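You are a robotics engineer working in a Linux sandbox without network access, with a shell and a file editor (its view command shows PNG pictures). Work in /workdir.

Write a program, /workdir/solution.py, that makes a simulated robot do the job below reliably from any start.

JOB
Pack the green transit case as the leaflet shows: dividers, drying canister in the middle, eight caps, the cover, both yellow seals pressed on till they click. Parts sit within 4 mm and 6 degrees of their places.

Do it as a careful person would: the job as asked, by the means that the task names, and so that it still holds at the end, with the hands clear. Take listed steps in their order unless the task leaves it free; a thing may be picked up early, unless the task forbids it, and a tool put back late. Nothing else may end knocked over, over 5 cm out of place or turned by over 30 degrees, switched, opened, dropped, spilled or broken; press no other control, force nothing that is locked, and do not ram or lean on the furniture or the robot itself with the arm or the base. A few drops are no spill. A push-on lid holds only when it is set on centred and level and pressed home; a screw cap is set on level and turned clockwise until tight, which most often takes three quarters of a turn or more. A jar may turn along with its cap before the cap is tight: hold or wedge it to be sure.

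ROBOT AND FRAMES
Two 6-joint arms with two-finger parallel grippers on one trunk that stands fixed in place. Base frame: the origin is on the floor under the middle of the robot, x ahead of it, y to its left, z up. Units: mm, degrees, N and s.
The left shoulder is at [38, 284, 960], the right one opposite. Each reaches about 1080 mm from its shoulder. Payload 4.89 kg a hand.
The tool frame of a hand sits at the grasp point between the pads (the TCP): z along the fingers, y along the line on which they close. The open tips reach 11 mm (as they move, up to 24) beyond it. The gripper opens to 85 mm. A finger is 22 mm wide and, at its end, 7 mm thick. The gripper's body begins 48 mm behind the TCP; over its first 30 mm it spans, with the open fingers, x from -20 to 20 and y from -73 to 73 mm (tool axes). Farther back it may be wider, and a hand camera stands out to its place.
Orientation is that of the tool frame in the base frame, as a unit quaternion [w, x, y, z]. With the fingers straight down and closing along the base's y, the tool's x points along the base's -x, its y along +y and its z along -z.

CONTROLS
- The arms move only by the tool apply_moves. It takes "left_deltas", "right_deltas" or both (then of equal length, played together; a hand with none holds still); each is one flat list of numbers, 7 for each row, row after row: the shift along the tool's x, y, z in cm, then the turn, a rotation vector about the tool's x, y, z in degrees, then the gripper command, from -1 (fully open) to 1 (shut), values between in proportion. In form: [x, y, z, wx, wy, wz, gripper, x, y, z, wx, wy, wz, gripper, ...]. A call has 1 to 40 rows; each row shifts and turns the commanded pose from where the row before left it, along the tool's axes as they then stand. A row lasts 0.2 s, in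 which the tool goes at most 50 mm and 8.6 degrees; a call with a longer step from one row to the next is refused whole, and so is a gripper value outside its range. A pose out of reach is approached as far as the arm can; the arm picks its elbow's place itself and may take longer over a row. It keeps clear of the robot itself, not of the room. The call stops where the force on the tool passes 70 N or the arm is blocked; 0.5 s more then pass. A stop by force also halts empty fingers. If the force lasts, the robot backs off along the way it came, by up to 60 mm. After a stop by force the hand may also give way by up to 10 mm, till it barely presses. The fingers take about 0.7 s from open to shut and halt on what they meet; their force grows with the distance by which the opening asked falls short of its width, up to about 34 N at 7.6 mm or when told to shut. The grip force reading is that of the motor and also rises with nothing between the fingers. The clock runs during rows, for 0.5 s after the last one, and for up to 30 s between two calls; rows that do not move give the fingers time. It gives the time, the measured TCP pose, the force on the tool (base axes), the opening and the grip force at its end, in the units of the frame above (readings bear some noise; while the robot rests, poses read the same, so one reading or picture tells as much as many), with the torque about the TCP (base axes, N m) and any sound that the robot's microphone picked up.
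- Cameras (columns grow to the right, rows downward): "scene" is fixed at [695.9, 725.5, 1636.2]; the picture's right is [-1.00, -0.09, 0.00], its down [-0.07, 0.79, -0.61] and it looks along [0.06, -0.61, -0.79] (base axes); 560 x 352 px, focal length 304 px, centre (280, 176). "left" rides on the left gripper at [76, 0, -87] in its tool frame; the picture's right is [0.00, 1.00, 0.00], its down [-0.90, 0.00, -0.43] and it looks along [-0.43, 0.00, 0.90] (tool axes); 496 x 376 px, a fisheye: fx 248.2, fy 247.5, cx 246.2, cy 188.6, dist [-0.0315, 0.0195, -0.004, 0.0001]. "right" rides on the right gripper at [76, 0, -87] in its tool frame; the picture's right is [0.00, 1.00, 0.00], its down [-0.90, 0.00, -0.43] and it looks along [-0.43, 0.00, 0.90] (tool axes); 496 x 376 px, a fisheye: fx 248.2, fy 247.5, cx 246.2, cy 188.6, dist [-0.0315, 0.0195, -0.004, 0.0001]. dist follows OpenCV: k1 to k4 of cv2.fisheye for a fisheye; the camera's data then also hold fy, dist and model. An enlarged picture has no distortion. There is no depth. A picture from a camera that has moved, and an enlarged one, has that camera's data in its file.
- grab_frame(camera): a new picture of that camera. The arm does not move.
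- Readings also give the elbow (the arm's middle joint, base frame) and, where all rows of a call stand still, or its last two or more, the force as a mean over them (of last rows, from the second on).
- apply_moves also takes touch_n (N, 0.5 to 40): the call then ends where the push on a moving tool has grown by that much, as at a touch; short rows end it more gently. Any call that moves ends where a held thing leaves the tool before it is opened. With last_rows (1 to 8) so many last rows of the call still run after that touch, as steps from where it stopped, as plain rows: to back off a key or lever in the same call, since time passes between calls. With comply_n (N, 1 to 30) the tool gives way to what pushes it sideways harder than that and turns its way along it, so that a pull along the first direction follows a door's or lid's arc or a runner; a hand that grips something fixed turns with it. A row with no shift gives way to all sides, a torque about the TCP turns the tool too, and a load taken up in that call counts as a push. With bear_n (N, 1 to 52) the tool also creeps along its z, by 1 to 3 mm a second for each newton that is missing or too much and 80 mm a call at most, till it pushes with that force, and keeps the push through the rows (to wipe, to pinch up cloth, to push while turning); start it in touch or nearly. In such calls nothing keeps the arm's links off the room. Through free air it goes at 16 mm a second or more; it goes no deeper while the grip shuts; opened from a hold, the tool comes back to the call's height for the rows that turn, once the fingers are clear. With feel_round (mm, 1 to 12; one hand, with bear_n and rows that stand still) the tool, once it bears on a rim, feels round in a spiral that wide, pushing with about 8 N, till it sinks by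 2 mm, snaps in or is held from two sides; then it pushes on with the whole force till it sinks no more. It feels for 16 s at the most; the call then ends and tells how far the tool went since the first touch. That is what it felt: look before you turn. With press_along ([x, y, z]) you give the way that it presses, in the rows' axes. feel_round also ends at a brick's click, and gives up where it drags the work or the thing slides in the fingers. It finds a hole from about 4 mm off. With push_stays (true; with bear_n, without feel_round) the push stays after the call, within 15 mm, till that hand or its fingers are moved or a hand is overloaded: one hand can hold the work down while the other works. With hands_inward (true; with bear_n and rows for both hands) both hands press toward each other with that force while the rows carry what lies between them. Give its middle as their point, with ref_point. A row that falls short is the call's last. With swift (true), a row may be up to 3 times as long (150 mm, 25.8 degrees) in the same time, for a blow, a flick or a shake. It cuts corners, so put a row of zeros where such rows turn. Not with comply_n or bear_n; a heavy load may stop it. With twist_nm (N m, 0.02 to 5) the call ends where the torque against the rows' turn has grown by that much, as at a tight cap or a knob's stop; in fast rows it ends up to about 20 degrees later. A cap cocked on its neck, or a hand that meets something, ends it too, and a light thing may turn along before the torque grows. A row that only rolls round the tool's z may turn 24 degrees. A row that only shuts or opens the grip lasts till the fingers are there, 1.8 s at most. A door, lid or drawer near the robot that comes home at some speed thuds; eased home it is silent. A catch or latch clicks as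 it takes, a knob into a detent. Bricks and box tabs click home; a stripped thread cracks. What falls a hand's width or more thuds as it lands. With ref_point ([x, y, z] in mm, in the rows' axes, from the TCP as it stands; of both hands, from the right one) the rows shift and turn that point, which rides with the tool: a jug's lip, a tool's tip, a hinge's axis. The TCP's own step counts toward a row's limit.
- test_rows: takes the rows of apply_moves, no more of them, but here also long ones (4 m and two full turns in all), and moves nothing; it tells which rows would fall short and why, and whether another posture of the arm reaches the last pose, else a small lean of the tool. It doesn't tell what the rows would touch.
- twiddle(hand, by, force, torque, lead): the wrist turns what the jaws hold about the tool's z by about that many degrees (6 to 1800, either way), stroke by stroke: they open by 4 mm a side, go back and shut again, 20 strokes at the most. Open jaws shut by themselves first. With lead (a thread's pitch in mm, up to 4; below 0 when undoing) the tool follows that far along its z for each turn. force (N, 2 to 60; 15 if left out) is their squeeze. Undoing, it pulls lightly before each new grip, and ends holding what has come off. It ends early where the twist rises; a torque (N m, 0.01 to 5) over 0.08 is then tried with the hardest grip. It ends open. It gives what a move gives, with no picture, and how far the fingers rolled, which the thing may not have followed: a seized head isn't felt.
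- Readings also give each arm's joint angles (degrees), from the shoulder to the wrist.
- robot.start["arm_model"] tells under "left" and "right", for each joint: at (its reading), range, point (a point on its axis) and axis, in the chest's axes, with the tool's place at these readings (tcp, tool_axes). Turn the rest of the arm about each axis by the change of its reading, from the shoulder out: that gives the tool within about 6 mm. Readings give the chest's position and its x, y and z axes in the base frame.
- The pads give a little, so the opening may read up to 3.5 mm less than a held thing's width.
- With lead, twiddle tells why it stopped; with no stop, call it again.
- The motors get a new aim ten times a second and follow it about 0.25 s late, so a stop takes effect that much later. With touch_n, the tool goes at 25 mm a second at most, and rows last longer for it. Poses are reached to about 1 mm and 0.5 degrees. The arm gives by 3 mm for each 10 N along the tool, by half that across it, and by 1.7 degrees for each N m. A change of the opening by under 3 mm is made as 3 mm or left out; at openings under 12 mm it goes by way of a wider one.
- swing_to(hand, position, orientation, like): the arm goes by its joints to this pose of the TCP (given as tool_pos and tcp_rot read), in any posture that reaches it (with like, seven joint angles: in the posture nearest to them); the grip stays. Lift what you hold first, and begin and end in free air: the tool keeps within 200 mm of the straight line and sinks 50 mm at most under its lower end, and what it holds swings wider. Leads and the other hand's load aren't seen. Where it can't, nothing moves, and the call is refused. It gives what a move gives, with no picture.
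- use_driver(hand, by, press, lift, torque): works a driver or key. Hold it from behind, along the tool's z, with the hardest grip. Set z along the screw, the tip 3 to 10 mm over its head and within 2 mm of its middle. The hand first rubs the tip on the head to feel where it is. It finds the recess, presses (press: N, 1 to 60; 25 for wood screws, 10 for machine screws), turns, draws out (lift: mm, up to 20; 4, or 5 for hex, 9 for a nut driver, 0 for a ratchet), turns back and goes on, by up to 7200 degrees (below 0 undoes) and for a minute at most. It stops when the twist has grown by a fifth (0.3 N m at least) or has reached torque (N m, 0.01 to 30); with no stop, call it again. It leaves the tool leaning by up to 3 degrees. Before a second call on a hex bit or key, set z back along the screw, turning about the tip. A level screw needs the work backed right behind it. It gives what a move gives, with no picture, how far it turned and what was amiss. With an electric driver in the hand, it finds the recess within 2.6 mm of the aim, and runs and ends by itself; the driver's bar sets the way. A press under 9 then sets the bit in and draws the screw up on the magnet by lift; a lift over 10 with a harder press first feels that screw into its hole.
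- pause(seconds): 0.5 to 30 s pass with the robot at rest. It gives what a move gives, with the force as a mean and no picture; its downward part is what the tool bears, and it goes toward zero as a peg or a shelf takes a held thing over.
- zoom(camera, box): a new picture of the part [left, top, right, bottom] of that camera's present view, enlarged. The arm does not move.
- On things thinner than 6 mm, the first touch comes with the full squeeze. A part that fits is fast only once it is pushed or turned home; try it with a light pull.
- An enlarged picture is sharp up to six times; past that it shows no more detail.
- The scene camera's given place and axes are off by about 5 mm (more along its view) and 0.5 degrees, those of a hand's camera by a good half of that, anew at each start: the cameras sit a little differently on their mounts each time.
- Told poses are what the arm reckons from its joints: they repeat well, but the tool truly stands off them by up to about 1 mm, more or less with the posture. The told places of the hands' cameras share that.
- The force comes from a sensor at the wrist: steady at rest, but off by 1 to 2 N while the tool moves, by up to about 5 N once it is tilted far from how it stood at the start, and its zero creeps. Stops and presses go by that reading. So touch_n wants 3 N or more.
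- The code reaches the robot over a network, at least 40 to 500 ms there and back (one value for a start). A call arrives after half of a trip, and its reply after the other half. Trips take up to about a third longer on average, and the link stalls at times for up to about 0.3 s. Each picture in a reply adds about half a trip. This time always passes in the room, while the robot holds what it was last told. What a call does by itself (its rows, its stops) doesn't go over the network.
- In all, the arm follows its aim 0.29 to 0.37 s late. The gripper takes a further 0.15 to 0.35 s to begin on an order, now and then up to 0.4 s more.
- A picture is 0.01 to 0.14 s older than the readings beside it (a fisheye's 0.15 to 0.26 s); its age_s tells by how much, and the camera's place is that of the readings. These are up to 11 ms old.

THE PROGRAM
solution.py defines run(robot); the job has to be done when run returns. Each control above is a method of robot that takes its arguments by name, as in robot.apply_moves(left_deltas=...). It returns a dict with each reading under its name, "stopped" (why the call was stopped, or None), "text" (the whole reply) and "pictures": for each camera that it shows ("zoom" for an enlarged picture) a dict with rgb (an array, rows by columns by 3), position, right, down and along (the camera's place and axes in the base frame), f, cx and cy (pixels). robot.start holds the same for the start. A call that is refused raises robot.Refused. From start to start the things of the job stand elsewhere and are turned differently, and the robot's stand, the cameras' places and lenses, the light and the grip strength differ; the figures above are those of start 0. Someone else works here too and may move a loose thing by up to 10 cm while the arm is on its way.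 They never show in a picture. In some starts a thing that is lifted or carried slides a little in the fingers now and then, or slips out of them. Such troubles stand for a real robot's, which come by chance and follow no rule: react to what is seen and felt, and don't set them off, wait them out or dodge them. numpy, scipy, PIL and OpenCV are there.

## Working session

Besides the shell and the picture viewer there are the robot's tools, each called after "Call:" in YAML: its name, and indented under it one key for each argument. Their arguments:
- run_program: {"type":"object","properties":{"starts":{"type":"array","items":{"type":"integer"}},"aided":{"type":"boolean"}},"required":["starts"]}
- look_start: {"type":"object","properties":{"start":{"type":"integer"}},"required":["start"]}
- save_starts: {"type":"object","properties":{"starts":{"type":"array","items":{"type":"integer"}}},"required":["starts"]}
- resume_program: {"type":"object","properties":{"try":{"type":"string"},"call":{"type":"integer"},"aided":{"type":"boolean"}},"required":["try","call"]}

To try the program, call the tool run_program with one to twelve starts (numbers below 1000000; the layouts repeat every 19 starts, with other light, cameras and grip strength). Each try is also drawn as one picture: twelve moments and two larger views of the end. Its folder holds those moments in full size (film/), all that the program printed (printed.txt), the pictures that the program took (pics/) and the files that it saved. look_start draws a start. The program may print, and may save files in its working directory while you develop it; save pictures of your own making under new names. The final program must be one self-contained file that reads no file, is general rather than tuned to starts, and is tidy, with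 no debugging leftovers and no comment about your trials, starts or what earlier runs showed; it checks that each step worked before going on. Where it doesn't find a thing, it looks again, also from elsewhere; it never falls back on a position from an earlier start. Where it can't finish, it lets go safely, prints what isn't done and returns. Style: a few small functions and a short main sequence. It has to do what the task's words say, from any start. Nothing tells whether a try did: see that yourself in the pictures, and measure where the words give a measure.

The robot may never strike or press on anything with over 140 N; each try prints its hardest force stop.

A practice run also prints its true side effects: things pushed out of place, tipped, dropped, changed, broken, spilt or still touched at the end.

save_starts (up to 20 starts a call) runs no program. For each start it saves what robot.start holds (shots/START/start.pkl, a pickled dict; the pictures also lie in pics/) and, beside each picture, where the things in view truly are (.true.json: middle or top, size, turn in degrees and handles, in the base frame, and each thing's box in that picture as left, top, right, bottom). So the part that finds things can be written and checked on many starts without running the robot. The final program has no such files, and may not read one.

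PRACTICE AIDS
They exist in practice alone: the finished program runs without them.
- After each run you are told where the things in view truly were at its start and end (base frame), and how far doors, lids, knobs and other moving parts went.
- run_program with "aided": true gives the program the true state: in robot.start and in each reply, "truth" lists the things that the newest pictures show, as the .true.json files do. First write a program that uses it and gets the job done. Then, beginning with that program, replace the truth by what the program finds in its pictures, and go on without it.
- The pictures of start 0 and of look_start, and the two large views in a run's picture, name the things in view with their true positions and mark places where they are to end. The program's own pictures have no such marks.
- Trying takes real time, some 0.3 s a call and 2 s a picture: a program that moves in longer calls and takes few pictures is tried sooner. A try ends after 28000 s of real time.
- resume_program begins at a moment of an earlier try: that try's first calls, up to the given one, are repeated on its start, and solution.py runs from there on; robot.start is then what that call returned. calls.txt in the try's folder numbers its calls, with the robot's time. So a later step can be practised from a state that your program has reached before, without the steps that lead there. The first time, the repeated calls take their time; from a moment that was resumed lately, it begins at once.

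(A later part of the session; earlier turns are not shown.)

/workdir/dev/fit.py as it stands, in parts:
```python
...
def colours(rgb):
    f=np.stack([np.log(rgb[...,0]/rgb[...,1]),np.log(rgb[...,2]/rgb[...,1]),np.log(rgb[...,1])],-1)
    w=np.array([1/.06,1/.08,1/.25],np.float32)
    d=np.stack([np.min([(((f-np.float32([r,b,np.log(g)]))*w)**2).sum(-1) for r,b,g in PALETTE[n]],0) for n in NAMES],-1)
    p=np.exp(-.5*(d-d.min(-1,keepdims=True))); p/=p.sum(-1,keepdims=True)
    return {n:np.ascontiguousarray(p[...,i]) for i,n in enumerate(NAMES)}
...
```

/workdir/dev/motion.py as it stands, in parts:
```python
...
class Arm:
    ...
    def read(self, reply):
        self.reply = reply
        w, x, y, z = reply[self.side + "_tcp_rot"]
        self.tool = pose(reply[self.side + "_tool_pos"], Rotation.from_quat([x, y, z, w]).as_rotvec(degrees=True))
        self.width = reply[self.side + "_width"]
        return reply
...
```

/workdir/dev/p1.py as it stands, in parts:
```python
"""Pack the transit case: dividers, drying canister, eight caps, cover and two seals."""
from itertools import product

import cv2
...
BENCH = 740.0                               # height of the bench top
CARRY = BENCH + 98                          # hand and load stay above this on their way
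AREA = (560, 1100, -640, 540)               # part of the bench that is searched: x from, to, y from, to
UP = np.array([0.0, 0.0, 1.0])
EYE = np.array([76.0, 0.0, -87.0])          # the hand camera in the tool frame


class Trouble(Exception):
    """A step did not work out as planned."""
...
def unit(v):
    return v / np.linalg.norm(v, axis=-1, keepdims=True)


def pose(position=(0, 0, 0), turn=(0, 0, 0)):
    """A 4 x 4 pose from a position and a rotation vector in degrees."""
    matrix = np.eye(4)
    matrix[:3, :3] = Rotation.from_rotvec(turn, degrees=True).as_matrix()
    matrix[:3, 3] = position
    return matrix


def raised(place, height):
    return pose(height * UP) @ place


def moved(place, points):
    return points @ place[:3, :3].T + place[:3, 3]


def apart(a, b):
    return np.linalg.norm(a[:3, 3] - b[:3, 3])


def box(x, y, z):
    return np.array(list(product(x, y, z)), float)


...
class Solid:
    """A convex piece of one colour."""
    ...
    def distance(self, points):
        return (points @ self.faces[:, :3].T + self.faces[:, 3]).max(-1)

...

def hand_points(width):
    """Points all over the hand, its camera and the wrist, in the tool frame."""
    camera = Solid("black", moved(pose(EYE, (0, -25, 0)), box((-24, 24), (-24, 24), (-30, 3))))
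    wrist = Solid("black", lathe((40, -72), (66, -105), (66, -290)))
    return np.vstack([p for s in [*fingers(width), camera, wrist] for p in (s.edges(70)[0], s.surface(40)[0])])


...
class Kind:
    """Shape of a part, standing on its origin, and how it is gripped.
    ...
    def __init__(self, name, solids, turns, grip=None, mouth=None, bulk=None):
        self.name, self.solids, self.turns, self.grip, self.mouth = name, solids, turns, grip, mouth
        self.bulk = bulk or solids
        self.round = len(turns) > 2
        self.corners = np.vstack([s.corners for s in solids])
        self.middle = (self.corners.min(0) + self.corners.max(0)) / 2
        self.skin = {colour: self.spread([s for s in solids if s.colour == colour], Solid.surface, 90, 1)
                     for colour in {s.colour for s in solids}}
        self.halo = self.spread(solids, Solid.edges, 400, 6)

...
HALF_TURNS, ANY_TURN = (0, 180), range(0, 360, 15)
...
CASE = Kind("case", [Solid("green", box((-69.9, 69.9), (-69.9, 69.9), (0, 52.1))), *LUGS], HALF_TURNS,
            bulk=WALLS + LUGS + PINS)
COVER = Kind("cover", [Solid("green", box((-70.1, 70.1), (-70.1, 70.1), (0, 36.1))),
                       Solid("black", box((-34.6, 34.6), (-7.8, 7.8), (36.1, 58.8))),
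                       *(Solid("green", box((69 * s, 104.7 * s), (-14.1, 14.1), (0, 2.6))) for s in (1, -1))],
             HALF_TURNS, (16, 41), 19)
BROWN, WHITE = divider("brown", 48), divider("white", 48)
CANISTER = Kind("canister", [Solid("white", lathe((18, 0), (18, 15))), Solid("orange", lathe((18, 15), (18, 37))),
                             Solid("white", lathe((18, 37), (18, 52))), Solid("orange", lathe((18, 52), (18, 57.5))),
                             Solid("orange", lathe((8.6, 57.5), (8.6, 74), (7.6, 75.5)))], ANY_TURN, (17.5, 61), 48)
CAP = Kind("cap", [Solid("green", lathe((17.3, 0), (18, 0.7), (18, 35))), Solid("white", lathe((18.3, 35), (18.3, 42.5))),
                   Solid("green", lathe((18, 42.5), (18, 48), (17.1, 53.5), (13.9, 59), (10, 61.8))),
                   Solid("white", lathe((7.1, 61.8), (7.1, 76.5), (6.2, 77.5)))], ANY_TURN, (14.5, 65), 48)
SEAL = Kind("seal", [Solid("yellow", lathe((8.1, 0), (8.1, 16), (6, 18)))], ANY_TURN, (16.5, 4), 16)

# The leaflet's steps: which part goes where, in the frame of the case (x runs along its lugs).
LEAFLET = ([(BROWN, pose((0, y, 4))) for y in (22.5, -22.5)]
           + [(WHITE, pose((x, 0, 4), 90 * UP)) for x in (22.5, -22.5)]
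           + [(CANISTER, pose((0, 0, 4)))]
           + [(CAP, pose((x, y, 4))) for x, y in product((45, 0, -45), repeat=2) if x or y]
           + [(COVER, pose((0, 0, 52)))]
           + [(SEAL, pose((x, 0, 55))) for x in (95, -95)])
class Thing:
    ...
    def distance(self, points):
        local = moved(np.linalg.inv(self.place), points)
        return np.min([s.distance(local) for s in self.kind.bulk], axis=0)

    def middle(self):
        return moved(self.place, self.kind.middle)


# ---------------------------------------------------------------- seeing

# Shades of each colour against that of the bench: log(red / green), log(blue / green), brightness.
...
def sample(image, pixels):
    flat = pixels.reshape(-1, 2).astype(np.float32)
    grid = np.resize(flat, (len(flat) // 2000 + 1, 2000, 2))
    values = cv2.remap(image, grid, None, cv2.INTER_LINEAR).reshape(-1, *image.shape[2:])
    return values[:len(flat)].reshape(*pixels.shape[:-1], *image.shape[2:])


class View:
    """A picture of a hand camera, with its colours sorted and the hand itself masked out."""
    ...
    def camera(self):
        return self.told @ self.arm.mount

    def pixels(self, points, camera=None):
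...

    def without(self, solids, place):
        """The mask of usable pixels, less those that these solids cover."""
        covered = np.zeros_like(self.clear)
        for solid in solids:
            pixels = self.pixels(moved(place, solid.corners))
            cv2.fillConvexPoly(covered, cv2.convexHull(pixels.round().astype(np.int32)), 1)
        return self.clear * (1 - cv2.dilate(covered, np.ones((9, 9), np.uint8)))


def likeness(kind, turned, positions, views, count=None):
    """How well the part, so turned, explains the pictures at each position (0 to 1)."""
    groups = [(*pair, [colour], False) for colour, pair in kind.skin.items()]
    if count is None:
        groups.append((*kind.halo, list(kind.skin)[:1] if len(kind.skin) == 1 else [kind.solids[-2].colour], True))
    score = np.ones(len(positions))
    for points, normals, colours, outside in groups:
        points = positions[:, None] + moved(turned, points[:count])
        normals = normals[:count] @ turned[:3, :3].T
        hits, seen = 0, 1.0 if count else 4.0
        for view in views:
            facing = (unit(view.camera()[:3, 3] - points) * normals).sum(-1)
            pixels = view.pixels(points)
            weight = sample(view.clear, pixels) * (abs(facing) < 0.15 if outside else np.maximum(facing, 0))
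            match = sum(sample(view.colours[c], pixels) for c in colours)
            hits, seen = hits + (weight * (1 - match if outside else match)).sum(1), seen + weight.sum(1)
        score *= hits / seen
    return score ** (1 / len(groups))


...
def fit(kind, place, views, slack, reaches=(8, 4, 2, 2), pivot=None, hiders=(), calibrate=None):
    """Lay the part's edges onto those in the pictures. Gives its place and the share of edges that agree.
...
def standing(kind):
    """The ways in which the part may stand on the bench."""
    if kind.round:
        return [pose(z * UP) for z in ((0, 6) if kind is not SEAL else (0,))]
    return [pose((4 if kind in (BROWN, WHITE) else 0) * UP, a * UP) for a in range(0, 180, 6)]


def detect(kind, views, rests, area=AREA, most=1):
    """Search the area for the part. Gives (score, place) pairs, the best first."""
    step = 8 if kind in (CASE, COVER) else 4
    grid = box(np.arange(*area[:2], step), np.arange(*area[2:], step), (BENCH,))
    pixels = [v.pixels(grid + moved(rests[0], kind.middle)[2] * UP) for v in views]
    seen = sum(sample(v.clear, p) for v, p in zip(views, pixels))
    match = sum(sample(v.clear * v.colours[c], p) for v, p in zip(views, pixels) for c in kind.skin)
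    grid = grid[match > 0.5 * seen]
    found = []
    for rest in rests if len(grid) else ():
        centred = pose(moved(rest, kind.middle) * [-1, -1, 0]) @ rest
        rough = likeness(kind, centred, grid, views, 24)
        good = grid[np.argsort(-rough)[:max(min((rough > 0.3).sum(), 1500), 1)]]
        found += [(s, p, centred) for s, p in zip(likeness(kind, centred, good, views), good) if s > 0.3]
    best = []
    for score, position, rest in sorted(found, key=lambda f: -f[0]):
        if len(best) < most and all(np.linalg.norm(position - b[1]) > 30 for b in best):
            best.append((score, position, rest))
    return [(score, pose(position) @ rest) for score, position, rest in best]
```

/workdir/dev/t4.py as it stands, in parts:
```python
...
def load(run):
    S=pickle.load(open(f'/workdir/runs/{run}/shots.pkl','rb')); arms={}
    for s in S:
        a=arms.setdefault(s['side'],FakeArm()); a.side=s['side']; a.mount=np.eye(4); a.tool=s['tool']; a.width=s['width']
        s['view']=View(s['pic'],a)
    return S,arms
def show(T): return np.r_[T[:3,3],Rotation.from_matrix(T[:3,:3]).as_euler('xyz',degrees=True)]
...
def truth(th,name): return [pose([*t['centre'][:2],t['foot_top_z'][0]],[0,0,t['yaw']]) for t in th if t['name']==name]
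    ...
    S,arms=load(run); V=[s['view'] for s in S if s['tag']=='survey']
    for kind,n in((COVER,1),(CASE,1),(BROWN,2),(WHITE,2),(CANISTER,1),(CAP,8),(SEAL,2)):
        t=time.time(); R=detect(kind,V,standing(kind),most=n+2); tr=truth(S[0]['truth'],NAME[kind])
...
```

View /workdir/dev/a.png

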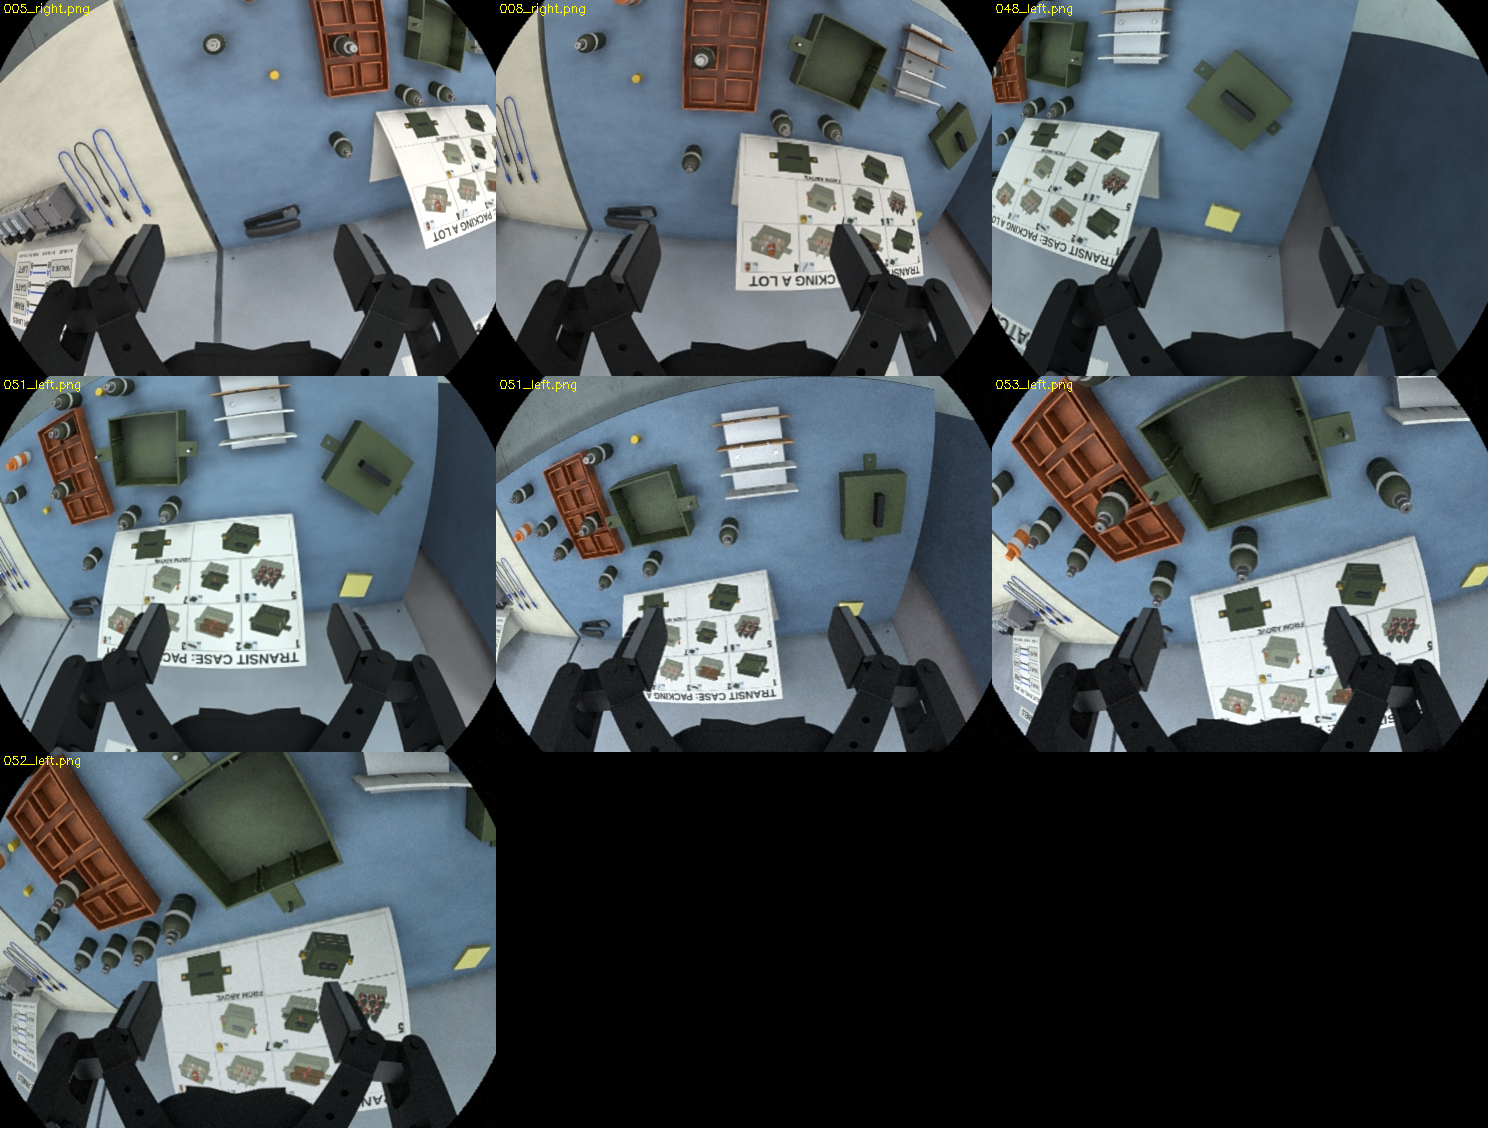

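```bash
cd /workdir/dev; cat > t5.py <<'E'
from t4 import *
ims=[]
for run in ('006_start1','006_start13'):
    S,arms=load(run); th=S[0]['truth']
    L=[s for s in S if s['side']=='left']
    case=truth(th,'transit case')[0]
    for _ in range(2): case,q=fit(CASE,case,[s['view'] for s in L if s['tag'] in('case','survey')],[3,3,0,0,0,3],calibrate=arms['left'])
    c=np.mean([T[:3,3] for n in('brown divider','white divider') for T in truth(th,n)],0)
    for s in L:
        if s['tag']=='rack':
            v=s['view']
            for z in (752,):
                g=np.stack(np.meshgrid(np.arange(-120,120,.5),np.arange(-90,90,.5)),-1)
                P=np.dstack([g+c[:2],np.full(g.shape[:2],z)])
                im=sample(v.lens['rgb'],v.pixels(P)).copy()
                for x in(-85,85): cv2.line(im,(240+2*x,0),(240+2*x,359),(255,0,0),1)
                for y in(-52,52): cv2.line(im,(0,180+2*y),(479,180+2*y),(255,0,0),1)
                ims.append(im)
cv2.imwrite('a.png',np.vstack([np.hstack(ims[:3]),np.hstack(ims[3:])])[...,::-1])
E
python3 t5.py
```

```text
(no output)
```

View /workdir/dev/a.png

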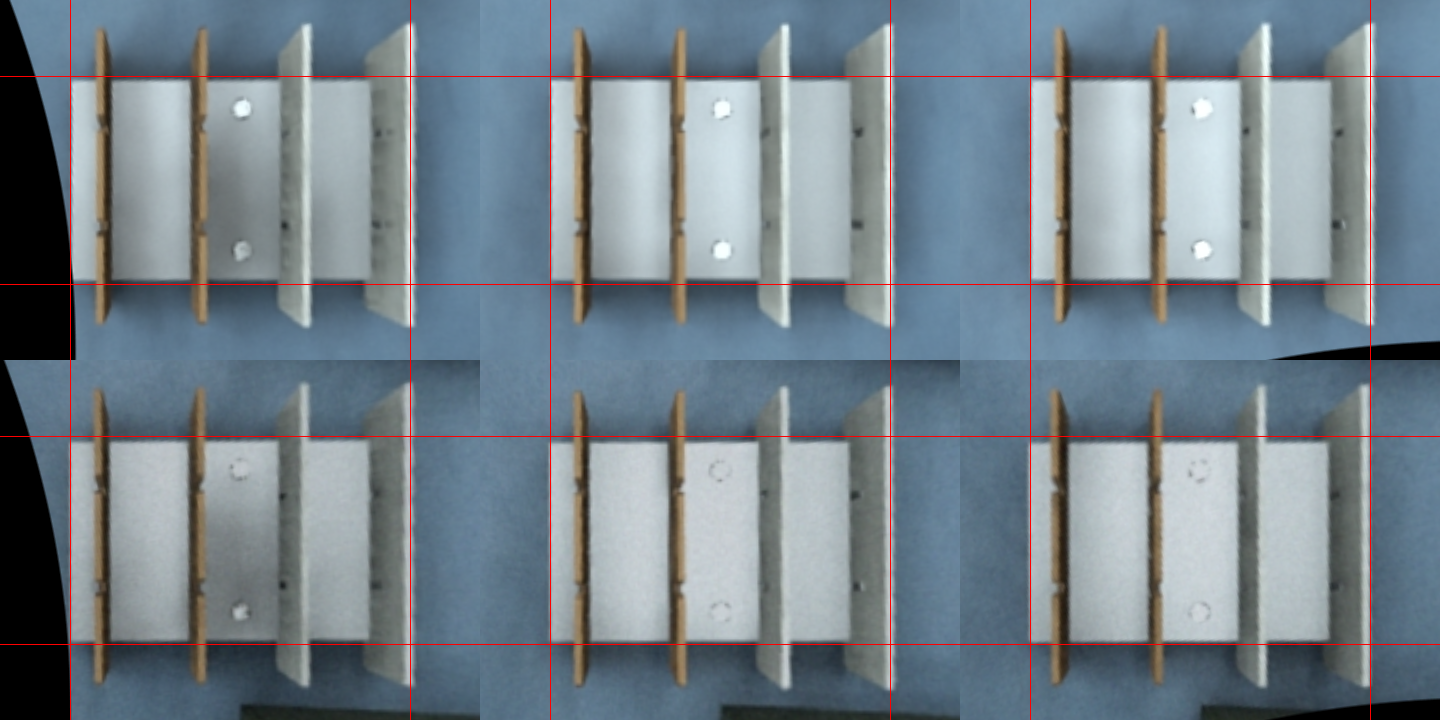

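```bash
cd /workdir/dev; python3 - <<'E'
s=open('p1.py').read()
s=s.replace('''
# The leaflet's steps''','''SLOTS = [(kind, pose((0, y, 4))) for kind, y in ((BROWN, -67.5), (BROWN, -22.5), (WHITE, 22.5), (WHITE, 67.5))]
RACK_PLATE = Solid("white", box((-50, 50), (-84.5, 84.5), (0, 12)))
RACK = Kind("rack", [Solid(k.solids[0].colour, moved(slot, k.corners)) for k, slot in SLOTS] + [RACK_PLATE], (0,),
            bulk=[RACK_PLATE])

# The leaflet's steps''')
s=s.replace('''    return [pose((4 if kind in (BROWN, WHITE) else 0) * UP, a * UP) for a in range(0, 180, 6)]''','''    return [pose(turn=a * UP) for a in range(0, 360 // len(kind.turns), 6)]''')
s=s.replace("step = 8 if kind in (CASE, COVER) else 4","step = 4 if kind.round else 8")
open('p1.py','w').write(s)
E
cat > t6.py <<'E'
from t4 import *
for run in ('006_start1','006_start4','006_start13'):
    S,arms=load(run); V=[s['view'] for s in S if s['tag']=='survey']; th=S[0]['truth']
    c=np.mean([T[:3,3] for n in('brown divider','white divider') for T in truth(th,n)],0)
    t=time.time(); R=detect(RACK,V,standing(RACK),most=3); print(c,round(time.time()-t,1))
    for s,T in R:
        F,q=fit(RACK,T,V,[5,5,0,0,0,4],(6,3,2)); print('  ',round(s,2),show(T),show(F),round(q,2))
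E
python3 t6.py
```

```text
[725.25 175.   744.  ] 3.8
   0.5 [728. 192. 740.   0.   0. -96.] [728.25 184.47 740.     0.     0.   -89.76] 0.33
   0.47 [680. 184. 740.   0.   0. -96.] [682.41 175.9  740.     0.     0.   -89.15] 0.35
   0.44 [ 632. -176.  740.    0.    0.   54.] [ 631.55 -180.09  740.      0.      0.     53.22] 0.13
[824.5 175.  744. ] 3.6
   0.53 [824. 176. 740.   0.   0. -90.] [827.52 176.64 740.     0.     0.   -89.65] 0.64
   0.5 [ 688. -248.  740.    0.    0.   48.] [ 691.11 -248.13  740.      0.      0.     46.29] 0.09
   0.49 [824. 208. 740.   0.   0. -90.] [827.35 200.73 740.     0.     0.   -89.95] 0.34
[725.5 175.  744. ] 3.1
   0.47 [ 776. -264.  740.    0.    0. -144.] [ 770.46 -263.03  740.      0.      0.   -146.53] 0.07
   0.45 [ 872. -240.  740.    0.    0.  -84.] [ 873.58 -234.56  740.      0.      0.    -81.99] 0.1
   0.44 [728. 184. 740.   0.   0. -90.] [727.58 183.84 740.     0.     0.   -89.49] 0.33
```

```bash
cd /workdir/dev; cat > t7.py <<'E'
from t4 import *
COL={'bench':(90,130,200),'green':(40,130,40),'white':(255,255,255),'black':(0,0,0),'orange':(255,60,0),'brown':(200,160,60),'yellow':(255,255,0)}
def paint(v): return (sum(v.colours[c][...,None]*np.array(COL[c]) for c in COL)*(0.5+0.5*v.clear[...,None])).astype(np.uint8)
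if __name__=='__main__':
  ims=[]
  for run in ('006_start1','006_start4','006_start13'):
    S,arms=load(run); V=[s['view'] for s in S if s['tag']=='survey']
    v=V[3]; a=np.hstack([v.lens['rgb'][:160,20:340],paint(v)[:160,20:340]])
    ims.append(cv2.resize(a,None,fx=2.3,fy=2.3,interpolation=cv2.INTER_CUBIC))
  cv2.imwrite('a.png',np.vstack(ims)[...,::-1])
E
python3 t7.py
```

```text
(no output)
```

View /workdir/dev/a.png

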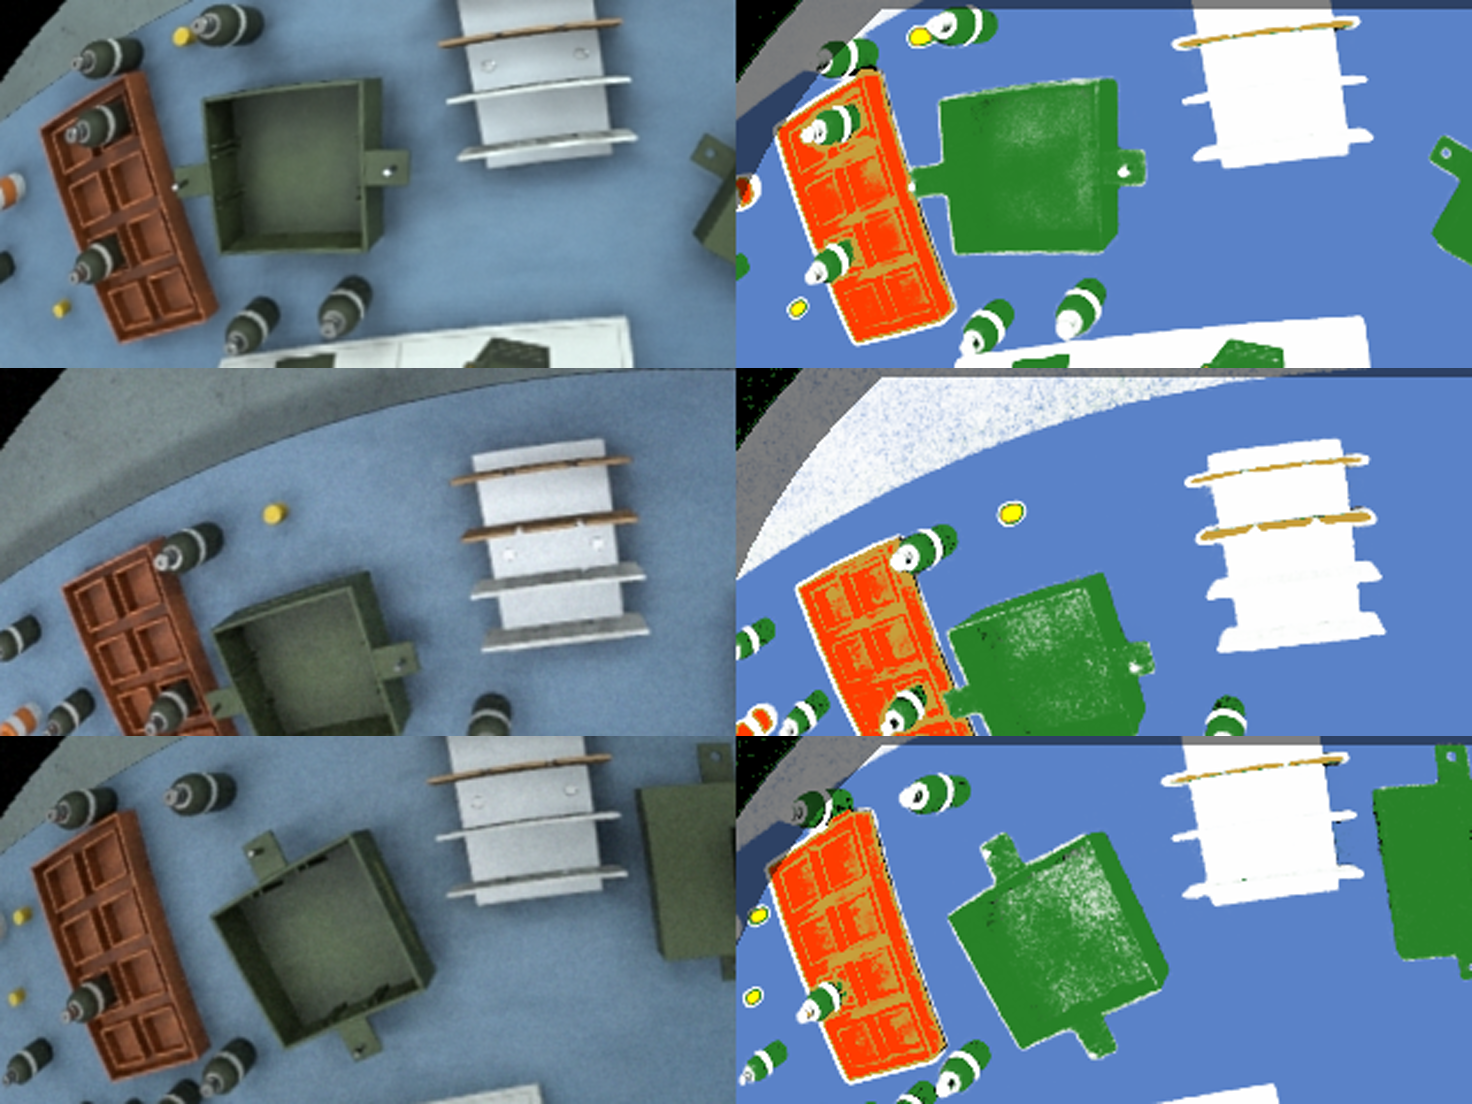

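```bash
cd /workdir/dev; python3 - <<'E'
s=open('p1.py').read()
s=s.replace('''RACK_PLATE = Solid("white", box((-50, 50), (-84.5, 84.5), (0, 12)))
RACK = Kind("rack", [Solid(k.solids[0].colour, moved(slot, k.corners)) for k, slot in SLOTS] + [RACK_PLATE], (0,),
            bulk=[RACK_PLATE])
''','''RACK = Kind("rack", [Solid("white", box((-50, 50), (-84.5, 84.5), (0, 12)))], HALF_TURNS)
FULL_RACK = Kind("rack", RACK.solids + [Solid(kind.colour, moved(slot, kind.corners)) for kind, slot in SLOTS], (0,))
''')
s=s.replace('''        self.skin = {colour''','''        self.colour = max(solids, key=lambda s: s.hull.volume).colour
        self.skin = {colour''')
s=s.replace('''    groups = [(*pair, [colour], False) for colour, pair in kind.skin.items()]''','''    groups = [(*pair, colour, False) for colour, pair in kind.skin.items()]''')
s=s.replace('''list(kind.skin)[:1] if len(kind.skin) == 1 else [kind.solids[-2].colour], True))''','''kind.colour, True))''')
s=s.replace("for points, normals, colours, outside in groups","for points, normals, colour, outside in groups")
s=s.replace("match = sum(sample(view.colours[c], pixels) for c in colours)","match = sample(view.colours[colour], pixels)")
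open('p1.py','w').write(s)
E
cat > t6.py <<'E'
from t4 import *
for run in ('006_start1','006_start4','006_start13'):
    S,arms=load(run); V=[s['view'] for s in S if s['tag']=='survey']; th=S[0]['truth']
    c=np.mean([T[:3,3] for n in('brown divider','white divider') for T in truth(th,n)],0)
    t=time.time(); R=detect(RACK,V,standing(RACK),most=3); print(c,round(time.time()-t,1))
    for s,T in R:
      for a in (0,180):
        F,q=fit(FULL_RACK,T@pose(turn=a*UP),V,[5,5,0,0,0,4],(8,6,3,2)); print('  ',round(s,2),show(T),show(F),round(q,2))
E
python3 t6.py
```

```text
[725.25 175.   744.  ] 10.5
   0.82 [744. 176. 740.   0.   0.  90.] [728.07 176.47 740.     0.     0.    90.15] 0.28
   0.82 [744. 176. 740.   0.   0.  90.] [728.3  176.45 740.     0.     0.   -89.83] 0.52
   0.76 [768. 208. 740.   0.   0. 174.] [762.15 216.17 740.     0.     0.   176.89] 0.13
   0.76 [768. 208. 740.   0.   0. 174.] [760.51 211.04 740.     0.     0.    -1.26] 0.13
   0.75 [768. 144. 740.   0.   0.   6.] [762.45 140.94 740.     0.     0.     2.55] 0.12
   0.75 [768. 144. 740.   0.   0.   6.] [ 761.74  141.03  740.      0.      0.   -177.93] 0.14
[824.5 175.  744. ] 8.6
   0.84 [824. 176. 740.   0.   0.  90.] [827.78 176.58 740.     0.     0.    90.3 ] 0.39
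   0.84 [824. 176. 740.   0.   0.  90.] [827.52 176.64 740.     0.     0.   -89.66] 0.64
   0.77 [864. 144. 740.   0.   0.   0.] [862.9  142.67 740.     0.     0.     0.15] 0.17
   0.77 [864. 144. 740.   0.   0.   0.] [ 862.93  142.6   740.      0.      0.   -179.94] 0.18
   0.76 [ 640. -224.  740.    0.    0.    0.] [ 635.54 -223.49  740.      0.      0.      0.01] 0.17
   0.76 [ 640. -224.  740.    0.    0.    0.] [ 632.6  -221.5   740.      0.      0.    175.83] 0.18
[725.5 175.  744. ] 9.5
   0.81 [744. 176. 740.   0.   0.  90.] [727.7  171.77 740.     0.     0.    90.14] 0.32
   0.81 [744. 176. 740.   0.   0.  90.] [727.81 171.8  740.     0.     0.   -89.89] 0.53
   0.75 [776. 168. 740.   0.   0.  60.] [780.77 163.29 740.     0.     0.    58.88] 0.07
   0.75 [776. 168. 740.   0.   0.  60.] [ 779.33  168.35  740.      0.      0.   -114.84] 0.05
   0.74 [768. 200. 740.   0.   0. 174.] [761.89 211.98 740.     0.     0.   177.08] 0.12
   0.74 [768. 200. 740.   0.   0. 174.] [761.77 206.26 740.     0.     0.    -0.59] 0.11
```

```bash
cd /workdir/dev; cat > p2.py <<'E'


# ---------------------------------------------------------------- moving

class Arm:
    def __init__(self, robot, side):
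        self.robot, self.side = robot, side
        self.inward = 1 if side == "right" else -1
        self.base = np.add(robot.start["chest position"], robot.start["arm_model"][side]["point"][0])
        self.mount = np.eye(4)              # where the camera truly sits, seen from its told place
        self.opening = 85
        self.load = None                    # the part in the hand, placed in the tool frame
        self.read(robot.start)

    def read(self, reply):
        w, x, y, z = reply[self.side + "_tcp_rot"]
        self.tool = pose(reply[self.side + "_tool_pos"], Rotation.from_quat([x, y, z, w]).as_rotvec(degrees=True))
        self.width, self.reply = reply[self.side + "_width"], reply

    def held(self):
        return Thing(self.load.kind, self.tool @ self.load.place)

    def wrist(self, position, along):
        """The reach that is left at this pose, and the tool's x axis with the last joint at zero."""
        w = position - 242 * along - self.base
        pan = np.arctan2(w[1], w[0]) - self.inward * np.arcsin(134 / max(np.hypot(w[0], w[1]), 135))
        normal = np.array([-np.sin(pan), np.cos(pan), 0])
        link = unit(np.cross(along, normal))
        w = w - 100 * link
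        return 817 - np.linalg.norm(w - normal * (w @ normal)), -link

    def spare(self, tool):
        return self.wrist(tool[:3, 3], tool[:3, 2])[0]

    def roll(self, tool):
        zero = self.wrist(tool[:3, 3], tool[:3, 2])[1]
        return np.degrees(np.arctan2(np.cross(zero, tool[:3, 0]) @ tool[:3, 2], zero @ tool[:3, 0]))

    def pointing(self, position, along, roll):
        x = Rotation.from_rotvec(along * roll, degrees=True).apply(self.wrist(position, along)[1])
        tool = pose(position)
        tool[:3, :3] = np.column_stack([x, np.cross(along, x), along])
        return tool

    def viewing(self, point, distance, roll=0, tilt=0, swing=0):
        """A pose from which the camera sees the point, the hand tilted away from the shoulder."""
        heading = np.degrees(np.arctan2(*(point - self.base)[1::-1])) + swing
        along = (pose(turn=heading * UP) @ pose(turn=(0, 180 - tilt, 0)))[:3, 2]
        tool = pose(point)
        for _ in range(6):
            tool = self.pointing(point - tool[:3, :3] @ (EYE + distance * SIGHT), along, roll)
        return self.aloft(tool)

    def aloft(self, tool):
        """The pose, lifted clear of the things on the bench and drawn within reach."""
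        points = np.vstack([hand_points(self.opening), *([self.load.corners()] if self.load else [])])
        tool = raised(tool, max(CARRY - moved(tool, points)[:, 2].min(), 0))
        while self.spare(tool) < 6:
            tool = pose(3 * unit((self.base - tool[:3, 3]) * [1, 1, 0])) @ tool
        return tool

    def line(self, start, goal):
        """Poses that lead to the goal in steps that fit into a row, the last joint keeping within its range."""
        ends = np.array([np.r_[t[:3, 3], t[:3, 2], self.roll(t)] for t in (start, goal)])
        for count in range(int(apart(start, goal) / 45) + 1, 200):
            way = [self.pointing(p[:3], unit(p[3:6]), p[6]) for p in np.linspace(*ends, count + 1)]
            if np.linalg.norm(steps(way)[:, 3:], axis=1).max() < 8.4:
                return way[1:]

    def go(self, *goals, **options):
        """Move through the poses. Tells whether the arm got to the last one without being stopped."""
        way = [self.tool]
        for goal in goals:
            way += self.line(way[-1], goal)
        rows = steps(way + way[-1:] * 2)
        for first in range(0, len(rows), 40):
            if not self.play(rows[first:first + 40], **options):
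                return False
        return True

    def play(self, rows, **options):
        rows = np.column_stack([rows, np.full(len(rows), 1 - self.opening / 42.5)])
        self.read(self.robot.apply_moves(**{self.side + "_deltas": rows.ravel().tolist()}, **options))
        return not self.reply["stopped"]

    def grip(self, opening):
        self.opening = opening
        self.play(np.zeros((1, 6)))

    def travel(self, goal):
        """Go up, across and down to the goal."""
        start = self.aloft(self.tool)
        if not self.go(start, *map(self.aloft, self.line(start, goal)), goal):
            raise Trouble(f"the {self.side} arm was stopped on its way: {self.reply['stopped']}")

    def park(self):
        self.travel(self.pointing(np.array([480.0, -480 * self.inward, 1050]), -UP, 0))

    def look(self, *where, **how):
        """Take a picture, from a new viewing pose if one is given."""
        if where:
            self.travel(self.viewing(*where, **how))
        return View(self.robot.grab_frame(camera=self.side)["pictures"][self.side], self)


def steps(way):
    """Shifts (cm) and turns (degrees) from each pose to the next, in its own frame."""
    changes = np.linalg.inv(way[:-1]) @ way[1:]
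    return np.hstack([changes[:, :3, 3] / 10, Rotation.from_matrix(changes[:, :3, :3]).as_rotvec(degrees=True)])


# ---------------------------------------------------------------- choosing a grasp

def grasp(kind, tilt):
    """The tool's pose in the frame of the part, with the hand tilted about the line on which it closes."""
    a = np.radians(tilt)
    tips = pose((11 * np.cos(a) * tilt / 60, 0, kind.grip[1] + 11 * abs(np.sin(a))), (0, 180 - tilt, 0))
    return tips @ pose((0, 0, -24))


def awkwardness(arm, tool, opening, things, views=()):
    """How much speaks against this pose of the hand: infinite if it is out of reach or touches something."""
    spare, roll = min(arm.spare(tool), arm.spare(raised(tool, 70))), abs(arm.roll(tool))
    if spare < 8 or roll > 168:
        return np.inf
    points, margins = moved(tool, hand_points(opening)), 3 + 0.1 * (24 - hand_points(opening)[:, 2])
    low = points[:, 2] < BENCH + 135
    points, margins = points[low], margins[low]
    room = np.min([(points[:, 2] - BENCH) / margins, *(t.distance(points) / margins for t in things)])
    if room < 0.7:
        return np.inf
    free = np.max([np.zeros(len(points)), *(v.shows("bench", points) for v in views)], axis=0)
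    doubt = ((1 - free) * (BENCH + 135 - points[:, 2])).sum() / 1000 if views else 0
    return max(40 - spare, 0) / 8 + roll / 150 + 5 * max(2 - room, 0) + doubt


def easiest(arm, thing, hold, opening, things, views=()):
    """Of the turns that leave the part the same, the one that suits the hand best: (cost, turned place)."""
    near = [t for t in things if apart(t.place, thing.place) < 260]
    places = [thing.place @ pose(turn=a * UP) for a in thing.kind.turns]
    return min(((awkwardness(arm, p @ hold, opening, near, views), p) for p in places), key=lambda c: c[0])


def plan(arms, thing, target, things, views):
    """Choose arm and tilt for taking the part to its target. Gives the arm, the grasp and both turned places."""
    options = []
    for tilt in sorted(TILTS, key=abs):
        if options and min(o[0] for o in options) < abs(tilt) / 8:
            break
        for arm in arms:
            hold = grasp(thing.kind, tilt)
            cost, source = easiest(arm, thing, hold, thing.kind.grip[0] + 22, things, views)
            if cost < np.inf:
                more, goal = easiest(arm, target, hold, thing.kind.grip[0] + 12, things)
                crossing = max(arm.inward * source[1, 3], 0) / 150
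                twist = abs(arm.roll(source @ hold) - arm.roll(goal @ hold)) * abs(tilt) / 3000
                options.append((cost + more + crossing + twist + abs(tilt) / 8, arm, hold, source, goal))
    best = min(options, key=lambda o: o[0], default=(np.inf,))
    if best[0] == np.inf:
        raise Trouble(f"no hand can take the {thing.kind.name} to its place")
    return best[1:]
E
python3 - <<'E'
s=open('/workdir/dev/p1.py').read()
s=s.replace('''# the hand camera in the tool frame
''','''# the hand camera in the tool frame
SIGHT = np.array([-0.2, 0.0, 0.98])         # the middle of what it sees past the fingers
TILTS = (0, 10, -10, 20, -20, 28, -28, 35, -35, 42, -42, -50, -58)
''')
s=s.replace("from itertools import product\n","from functools import lru_cache\nfrom itertools import product\n")
s=s.replace("def hand_points(width)","@lru_cache\ndef hand_points(width)")
s=s.replace('''    def middle(self):
        return moved(self.place, self.kind.middle)
''','''    def middle(self):
        return moved(self.place, self.kind.middle)

    def corners(self):
        return moved(self.place, self.kind.corners)
''')
s=s.replace('''    def without(self''','''    def shows(self, colour, points):
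        return sample(self.clear * self.colours[colour], self.pixels(points))

    def without(self''')
open('/workdir/dev/p1.py','w').write(s)
E
cat > t8.py <<'E'
import json,glob,pickle,time,sys
exec(open('p1.py').read()+open('p2.py').read())
NAME={CASE:'transit case',COVER:'transit case cover',BROWN:'brown divider',WHITE:'white divider',CAP:'white-banded cap',CANISTER:'drying canister',SEAL:'yellow seal'}
def truth(th,name): return [pose([*t['centre'][:2],t['foot_top_z'][0]],[0,0,t['yaw']]) for t in th if t['name']==name]
class R: pass
for s in range(19):
    r=R(); r.start=pickle.load(open(f'/workdir/shots/{s}/start.pkl','rb'))
    th=json.load(open(glob.glob(f'/workdir/shots/{s}/pics/*scene.true.json')[0]))['things']
    arms=[Arm(r,'right'),Arm(r,'left')]
    loose=[Thing(k,T) for k in NAME if k is not CASE for T in truth(th,NAME[k])]
    loose.append(Thing(SEAL,truth(th,NAME[SEAL])[0]@pose((0,0,0))))
    case=Thing(CASE,truth(th,NAME[CASE])[0]); packed=[]; out=[]; t=time.time()
    for kind,seat in LEAFLET:
        c=[x for x in loose if x.kind is kind]
        if not c: out.append('none'); continue
        th_=c[0]; tg=Thing(kind,case.place@seat)
        try:
            arm,hold,src,goal=plan(arms,th_,tg,[case,*packed,*(x for x in loose if x is not th_ and (x.kind is not SEAL))],())
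            out.append('%s%d(%d)'%(arm.side[0],round(np.degrees(np.arctan2(hold[0,2],-hold[2,2]))),min(arm.spare(raised(src@hold,70)),arm.spare(raised(goal@hold,70)))))
        except Trouble as e: out.append('XXX')
        loose.remove(th_); packed.append(tg)
    print(s,round(time.time()-t),' '.join(out),flush=True)
E
python3 t8.py
```

```text
0 6 l0(79) l0(37) l0(65) l0(51) r0(73) r0(74) r0(42) r10(55) r0(105) r0(39) r0(134) r20(44) r10(70) l0(43) r10(24) r-20(54)
1 3 l0(51) l0(93) l0(64) l0(80) r0(95) r0(87) r0(122) r0(156) r0(60) r20(49) r0(31) r20(61) r10(55) l0(57) r0(145) r0(32)
2 3 r0(34) r0(32) r10(24) l20(51) r28(47) r10(68) r0(63) r0(104) r10(52) r0(86) r20(60) l42(18) r0(42) l42(40) r0(66) r10(29)
3 2 l0(41) l0(72) l0(40) l0(73) r0(129) r0(95) r0(138) r0(181) r0(85) r20(50) r0(73) r10(35) r0(102) l0(42) r0(149) r0(101)
4 8 r20(12) l20(25) l20(22) l20(47) r10(41) r20(57) r10(56) r0(51) r20(42) r0(34) r35(39) l28(61) r35(28) l42(37) r10(39) l10(29)
5 11 r0(35) r0(32) r10(24) l10(26) r0(49) r10(61) r0(59) r0(102) r10(34) r0(90) r10(39) r10(38) r28(42) l28(42) r0(71) l-10(54)
6 4 r0(44) l0(69) l0(38) l0(60) r0(56) r0(37) r0(76) r20(57) r10(62) r0(93) r28(54) r20(65) r10(48) l0(35) r0(100) r0(8)
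7 2 l0(41) l0(79) l0(48) l0(71) r0(82) r0(61) r0(101) r10(68) r20(42) r10(55) r28(40) l10(53) r0(94) l0(45) r0(56) r0(35)
8 8 l0(56) l0(95) l0(64) l0(86) r0(95) r0(78) r0(116) r0(154) r0(56) r10(49) r0(33) r28(51) r10(53) l0(61) r10(161) l10(128)
9 2 r0(66) r0(70) r0(35) l10(44) r0(79) r0(50) r0(92) r0(134) r0(36) r0(119) r10(66) r28(40) r10(72) l20(33) r0(109) r0(42)
10 4 l0(40) l0(78) l0(48) l0(71) r0(44) r0(61) r0(101) r0(140) r0(42) r10(46) r10(66) r10(68) r20(57) l0(45) r0(123) r0(35)
11 3 r0(122) r0(101) r0(65) r0(29) r0(92) r0(109) r0(150) r20(34) r0(93) r10(63) r10(54) r20(53) r10(66) l20(38) r0(170) r0(91)
12 3 r0(33) l0(55) l0(24) l0(45) r0(52) r0(33) r0(72) l0(43) r10(58) r0(62) r28(42) l20(45) r10(52) l10(42) r0(96) r10(28)
13 2 l0(35) l0(65) l0(67) l0(33) r0(47) r0(101) r0(89) r10(54) r0(34) r0(33) r10(61) r10(51) r10(37) l0(36) r0(138) XXX
14 3 r0(66) r0(32) r10(24) l0(33) r0(104) r0(41) r0(67) r0(92) r28(56) r0(104) r0(30) r20(41) r28(39) l10(42) r0(29) r0(106)
15 5 l20(44) l20(9) l10(15) l20(13) r10(32) r10(65) l10(35) l20(43) r10(75) r28(61) r20(66) r28(63) r20(37) l28(38) r-50(8) r20(27)
16 4 r10(45) l0(37) l10(45) l0(28) r0(38) r10(62) r0(56) r0(96) r28(50) r0(76) r20(65) l42(25) r35(52) l20(48) r0(77) r10(17)
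17 7 l0(61) r0(70) l0(30) l0(63) r0(85) r10(75) r0(42) r0(53) r10(40) r10(50) r0(111) r10(58) r0(102) l0(32) r10(41) r0(110)
18 4 r10(48) l0(35) l10(46) l0(25) r10(43) r10(65) r0(59) r0(97) r10(44) l35(44) r20(55) r10(35) r0(50) l20(40) r0(83) r10(15)
```

```bash
cd /workdir/dev; cat > t9.py <<'E'
exec(open('t8.py').read().split('for s in range')[0])
np.set_printoptions(precision=1,suppress=True)
for s in (13,15):
  r=R(); r.start=pickle.load(open(f'/workdir/shots/{s}/start.pkl','rb'))
  th=json.load(open(glob.glob(f'/workdir/shots/{s}/pics/*scene.true.json')[0]))['things']
  arm=Arm(r,'right'); case=Thing(CASE,truth(th,NAME[CASE])[0]); cover=Thing(COVER,case.place@LEAFLET[-3][1])
  seat=case.place@LEAFLET[-1 if s==13 else -2][1]; print(seat[:3,3])
  for tilt in (0,10,-10,20,-20,-28,-35):
    for a in range(0,360,15):
        tool=seat@pose(turn=a*UP)@grasp(SEAL,tilt); sp=arm.spare(raised(tool,50))
        if sp<0: continue
        hp=hand_points(28); p=moved(tool,hp); m=3+.1*(24-hp[:,2]); d=np.minimum(cover.distance(p),case.distance(p)); i=(d/m).argmin()
        if (d/m)[i]>0.2: print(tilt,a,round(sp),round(arm.roll(tool)),round((d/m)[i],2),hp[i])
E
python3 t9.py
```

```text
[903.9  14.8 795. ]
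10 165 3 23 0.69 [ 10.6 -26.1  -8.8]
10 180 7 7 0.98 [ 14.   30.5 -12.7]
10 195 9 -8 0.69 [10.6 26.1 -8.8]
-10 0 7 -173 0.98 [-14.  -22.4 -12.7]
-10 15 9 172 0.62 [-11.  -26.1  -9. ]
-10 345 3 -157 0.62 [-11.   26.1  -9. ]
20 165 39 23 0.21 [ 11.  -25.8  -7.1]
20 180 49 7 0.65 [ 14.   37.1 -12.7]
20 195 52 -8 0.21 [11.  25.8 -7.1]
-20 0 49 -173 0.65 [-14.   37.3 -12.7]
-20 15 52 172 0.29 [-11.  -25.6  -5.9]
-20 345 39 -157 0.29 [-11.   25.6  -5.9]
-28 0 78 -173 0.28 [-14.   37.3 -12.7]
[869.4  61.8 795. ]
20 345 15 -72 0.21 [ 11.  -25.8  -7.1]
-20 45 13 -125 0.23 [11.  21.3 21.1]
-20 165 15 108 0.29 [-11.   25.6  -5.9]
-28 45 28 -124 0.2 [11.  20.4 23.3]
-28 180 0 90 0.28 [-14.   37.3 -12.7]
-35 30 3 -107 0.87 [11.  20.4 23.3]
-35 45 38 -125 0.21 [11.  20.4 23.3]
```

```bash
cd /workdir/dev; python3 - <<'E'
s=open('p1.py').read()
s=s.replace("CARRY = BENCH + 98 ","CARRY = BENCH + 125")
s=s.replace("TILTS = (0, 10, -10, 20, -20, 28, -28, 35, -35, 42, -42, -50, -58)","TILTS = (0, 8, -8, 15, -15, 22, -22, 29, -29, 35, -35, 42, -42, -50, -58)")
s=s.replace('''    if count is None:
        groups.append((*kind.halo, kind.colour, True))
''','''    groups.append((*kind.halo, kind.colour, True))
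''')
s=s.replace('''        points = positions[:, None] + moved(turned, points[:count])
        normals = normals[:count] @ turned[:3, :3].T
        hits, seen = 0, 1.0 if count else 4.0
        for view in views:
            facing = (unit(view.camera()[:3, 3] - points) * normals).sum(-1)
''','''        share = slice(0, int(len(points) * care) + 8)
        points = positions[:, None] + moved(turned, points[share])
        normals = normals[share] @ turned[:3, :3].T
        hits, seen = 0, 4.0 * care
        for view in views:
            facing = unit(view.camera()[:3, 3] - positions - moved(turned, kind.middle)) @ normals.T
''')
s=s.replace("views, count=None):","views, care=1.0):")
s=s.replace("likeness(kind, centred, grid, views, 24)","likeness(kind, centred, grid, views, 0.15)")
s=s.replace("good = grid[np.argsort(-rough)[:max(min((rough > 0.3).sum(), 1500), 1)]]","good = grid[np.argsort(-rough)[:600 if kind.round else 60]]")
open('p1.py','w').write(s)
E
python3 t6.py; sed -i 's/(BROWN,2),(WHITE,2),//' t4.py; python3 t4.py
```

```text
[725.25 175.   744.  ] 1.6
   0.82 [744. 184. 740.   0.   0.  84.] [728.07 176.54 740.     0.     0.    90.06] 0.28
   0.82 [744. 184. 740.   0.   0.  84.] [728.31 176.54 740.     0.     0.   -89.82] 0.52
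   0.76 [768. 144. 740.   0.   0.   6.] [762.45 140.94 740.     0.     0.     2.55] 0.12
   0.76 [768. 144. 740.   0.   0.   6.] [ 761.74  141.03  740.      0.      0.   -177.93] 0.14
   0.76 [768. 208. 740.   0.   0. 174.] [762.15 216.17 740.     0.     0.   176.89] 0.13
   0.76 [768. 208. 740.   0.   0. 174.] [760.51 211.04 740.     0.     0.    -1.26] 0.13
[824.5 175.  744. ] 1.5
   0.79 [824. 176. 740.   0.   0.  90.] [827.78 176.58 740.     0.     0.    90.3 ] 0.39
   0.79 [824. 176. 740.   0.   0.  90.] [827.52 176.64 740.     0.     0.   -89.66] 0.64
   0.76 [864. 152. 740.   0.   0.   0.] [862.79 142.77 740.     0.     0.     0.01] 0.16
   0.76 [864. 152. 740.   0.   0.   0.] [ 862.93  142.67  740.      0.      0.   -179.91] 0.18
   0.76 [872. 208. 740.   0.   0. 174.] [863.06 212.19 740.     0.     0.   179.76] 0.16
   0.76 [872. 208. 740.   0.   0. 174.] [863.19 211.29 740.     0.     0.    -0.48] 0.17
[725.5 175.  744. ] 1.6
   0.81 [744. 176. 740.   0.   0.  90.] [727.7  171.77 740.     0.     0.    90.14] 0.32
   0.81 [744. 176. 740.   0.   0.  90.] [727.81 171.8  740.     0.     0.   -89.89] 0.53
   0.74 [768. 200. 740.   0.   0. 174.] [761.89 211.98 740.     0.     0.   177.08] 0.12
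   0.74 [768. 200. 740.   0.   0. 174.] [761.77 206.26 740.     0.     0.    -0.59] 0.11
   0.74 [768. 152. 740.   0.   0.   6.] [761.99 137.   740.     0.     0.     0.23] 0.1
   0.74 [768. 152. 740.   0.   0.   6.] [ 762.49  136.47  740.      0.      0.   -178.43] 0.13
cover 1.6 0.68/0.82(8) 0.53/0.21(40) 0.47/0.28(27)
case 1.5 0.84/0.66(8) 0.79/0.41(432) 0.75/0.26(40)
canister 1.0 0.48/0.16(177) 0.39/0.21(166) 0.38/0.17(113)
cap 0.9 0.74/0.69(3) 0.70/0.56(3) 0.70/0.57(5) 0.67/0.62(4) 0.64/0.66(5) 0.64/0.13(95) 0.63/0.15(103) 0.63/0.12(190) 0.61/0.71(15) 0.61/0.12(148)
seal 0.1 0.68/0.49(2) 0.66/0.62(356)
cover 1.4 0.71/0.78(1) 0.57/0.30(33) 0.49/0.28(32)
case 1.3 0.87/0.61(4) 0.79/0.39(457) 0.74/0.23(31)
canister 0.9 0.66/0.57(3) 0.39/0.13(334) 0.37/0.14(255)
cap 0.8 0.66/0.47(2) 0.64/0.42(1) 0.63/0.54(0) 0.63/0.55(2) 0.62/0.57(3) 0.61/0.51(2) 0.59/0.59(2) 0.54/0.43(5) 0.38/0.05(223) 0.35/0.06(244)
seal 0.1 0.69/0.54(2) 0.60/0.67(412)
cover 1.5 0.59/0.71(7) 0.49/0.11(26) 0.46/0.09(35)
case 1.3 0.85/0.68(5) 0.77/0.31(341) 0.74/0.25(29)
canister 0.6 0.37/0.18(274) 0.36/0.16(130) 0.36/0.06(246)
cap 0.8 0.70/0.62(2) 0.69/0.63(1) 0.67/0.67(1) 0.66/0.57(4) 0.65/0.65(4) 0.65/0.16(128) 0.63/0.12(222) 0.62/0.09(144) 0.62/0.14(243) 0.59/0.06(131)
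seal 0.1 0.66/0.85(3) 0.65/0.50(102)
```

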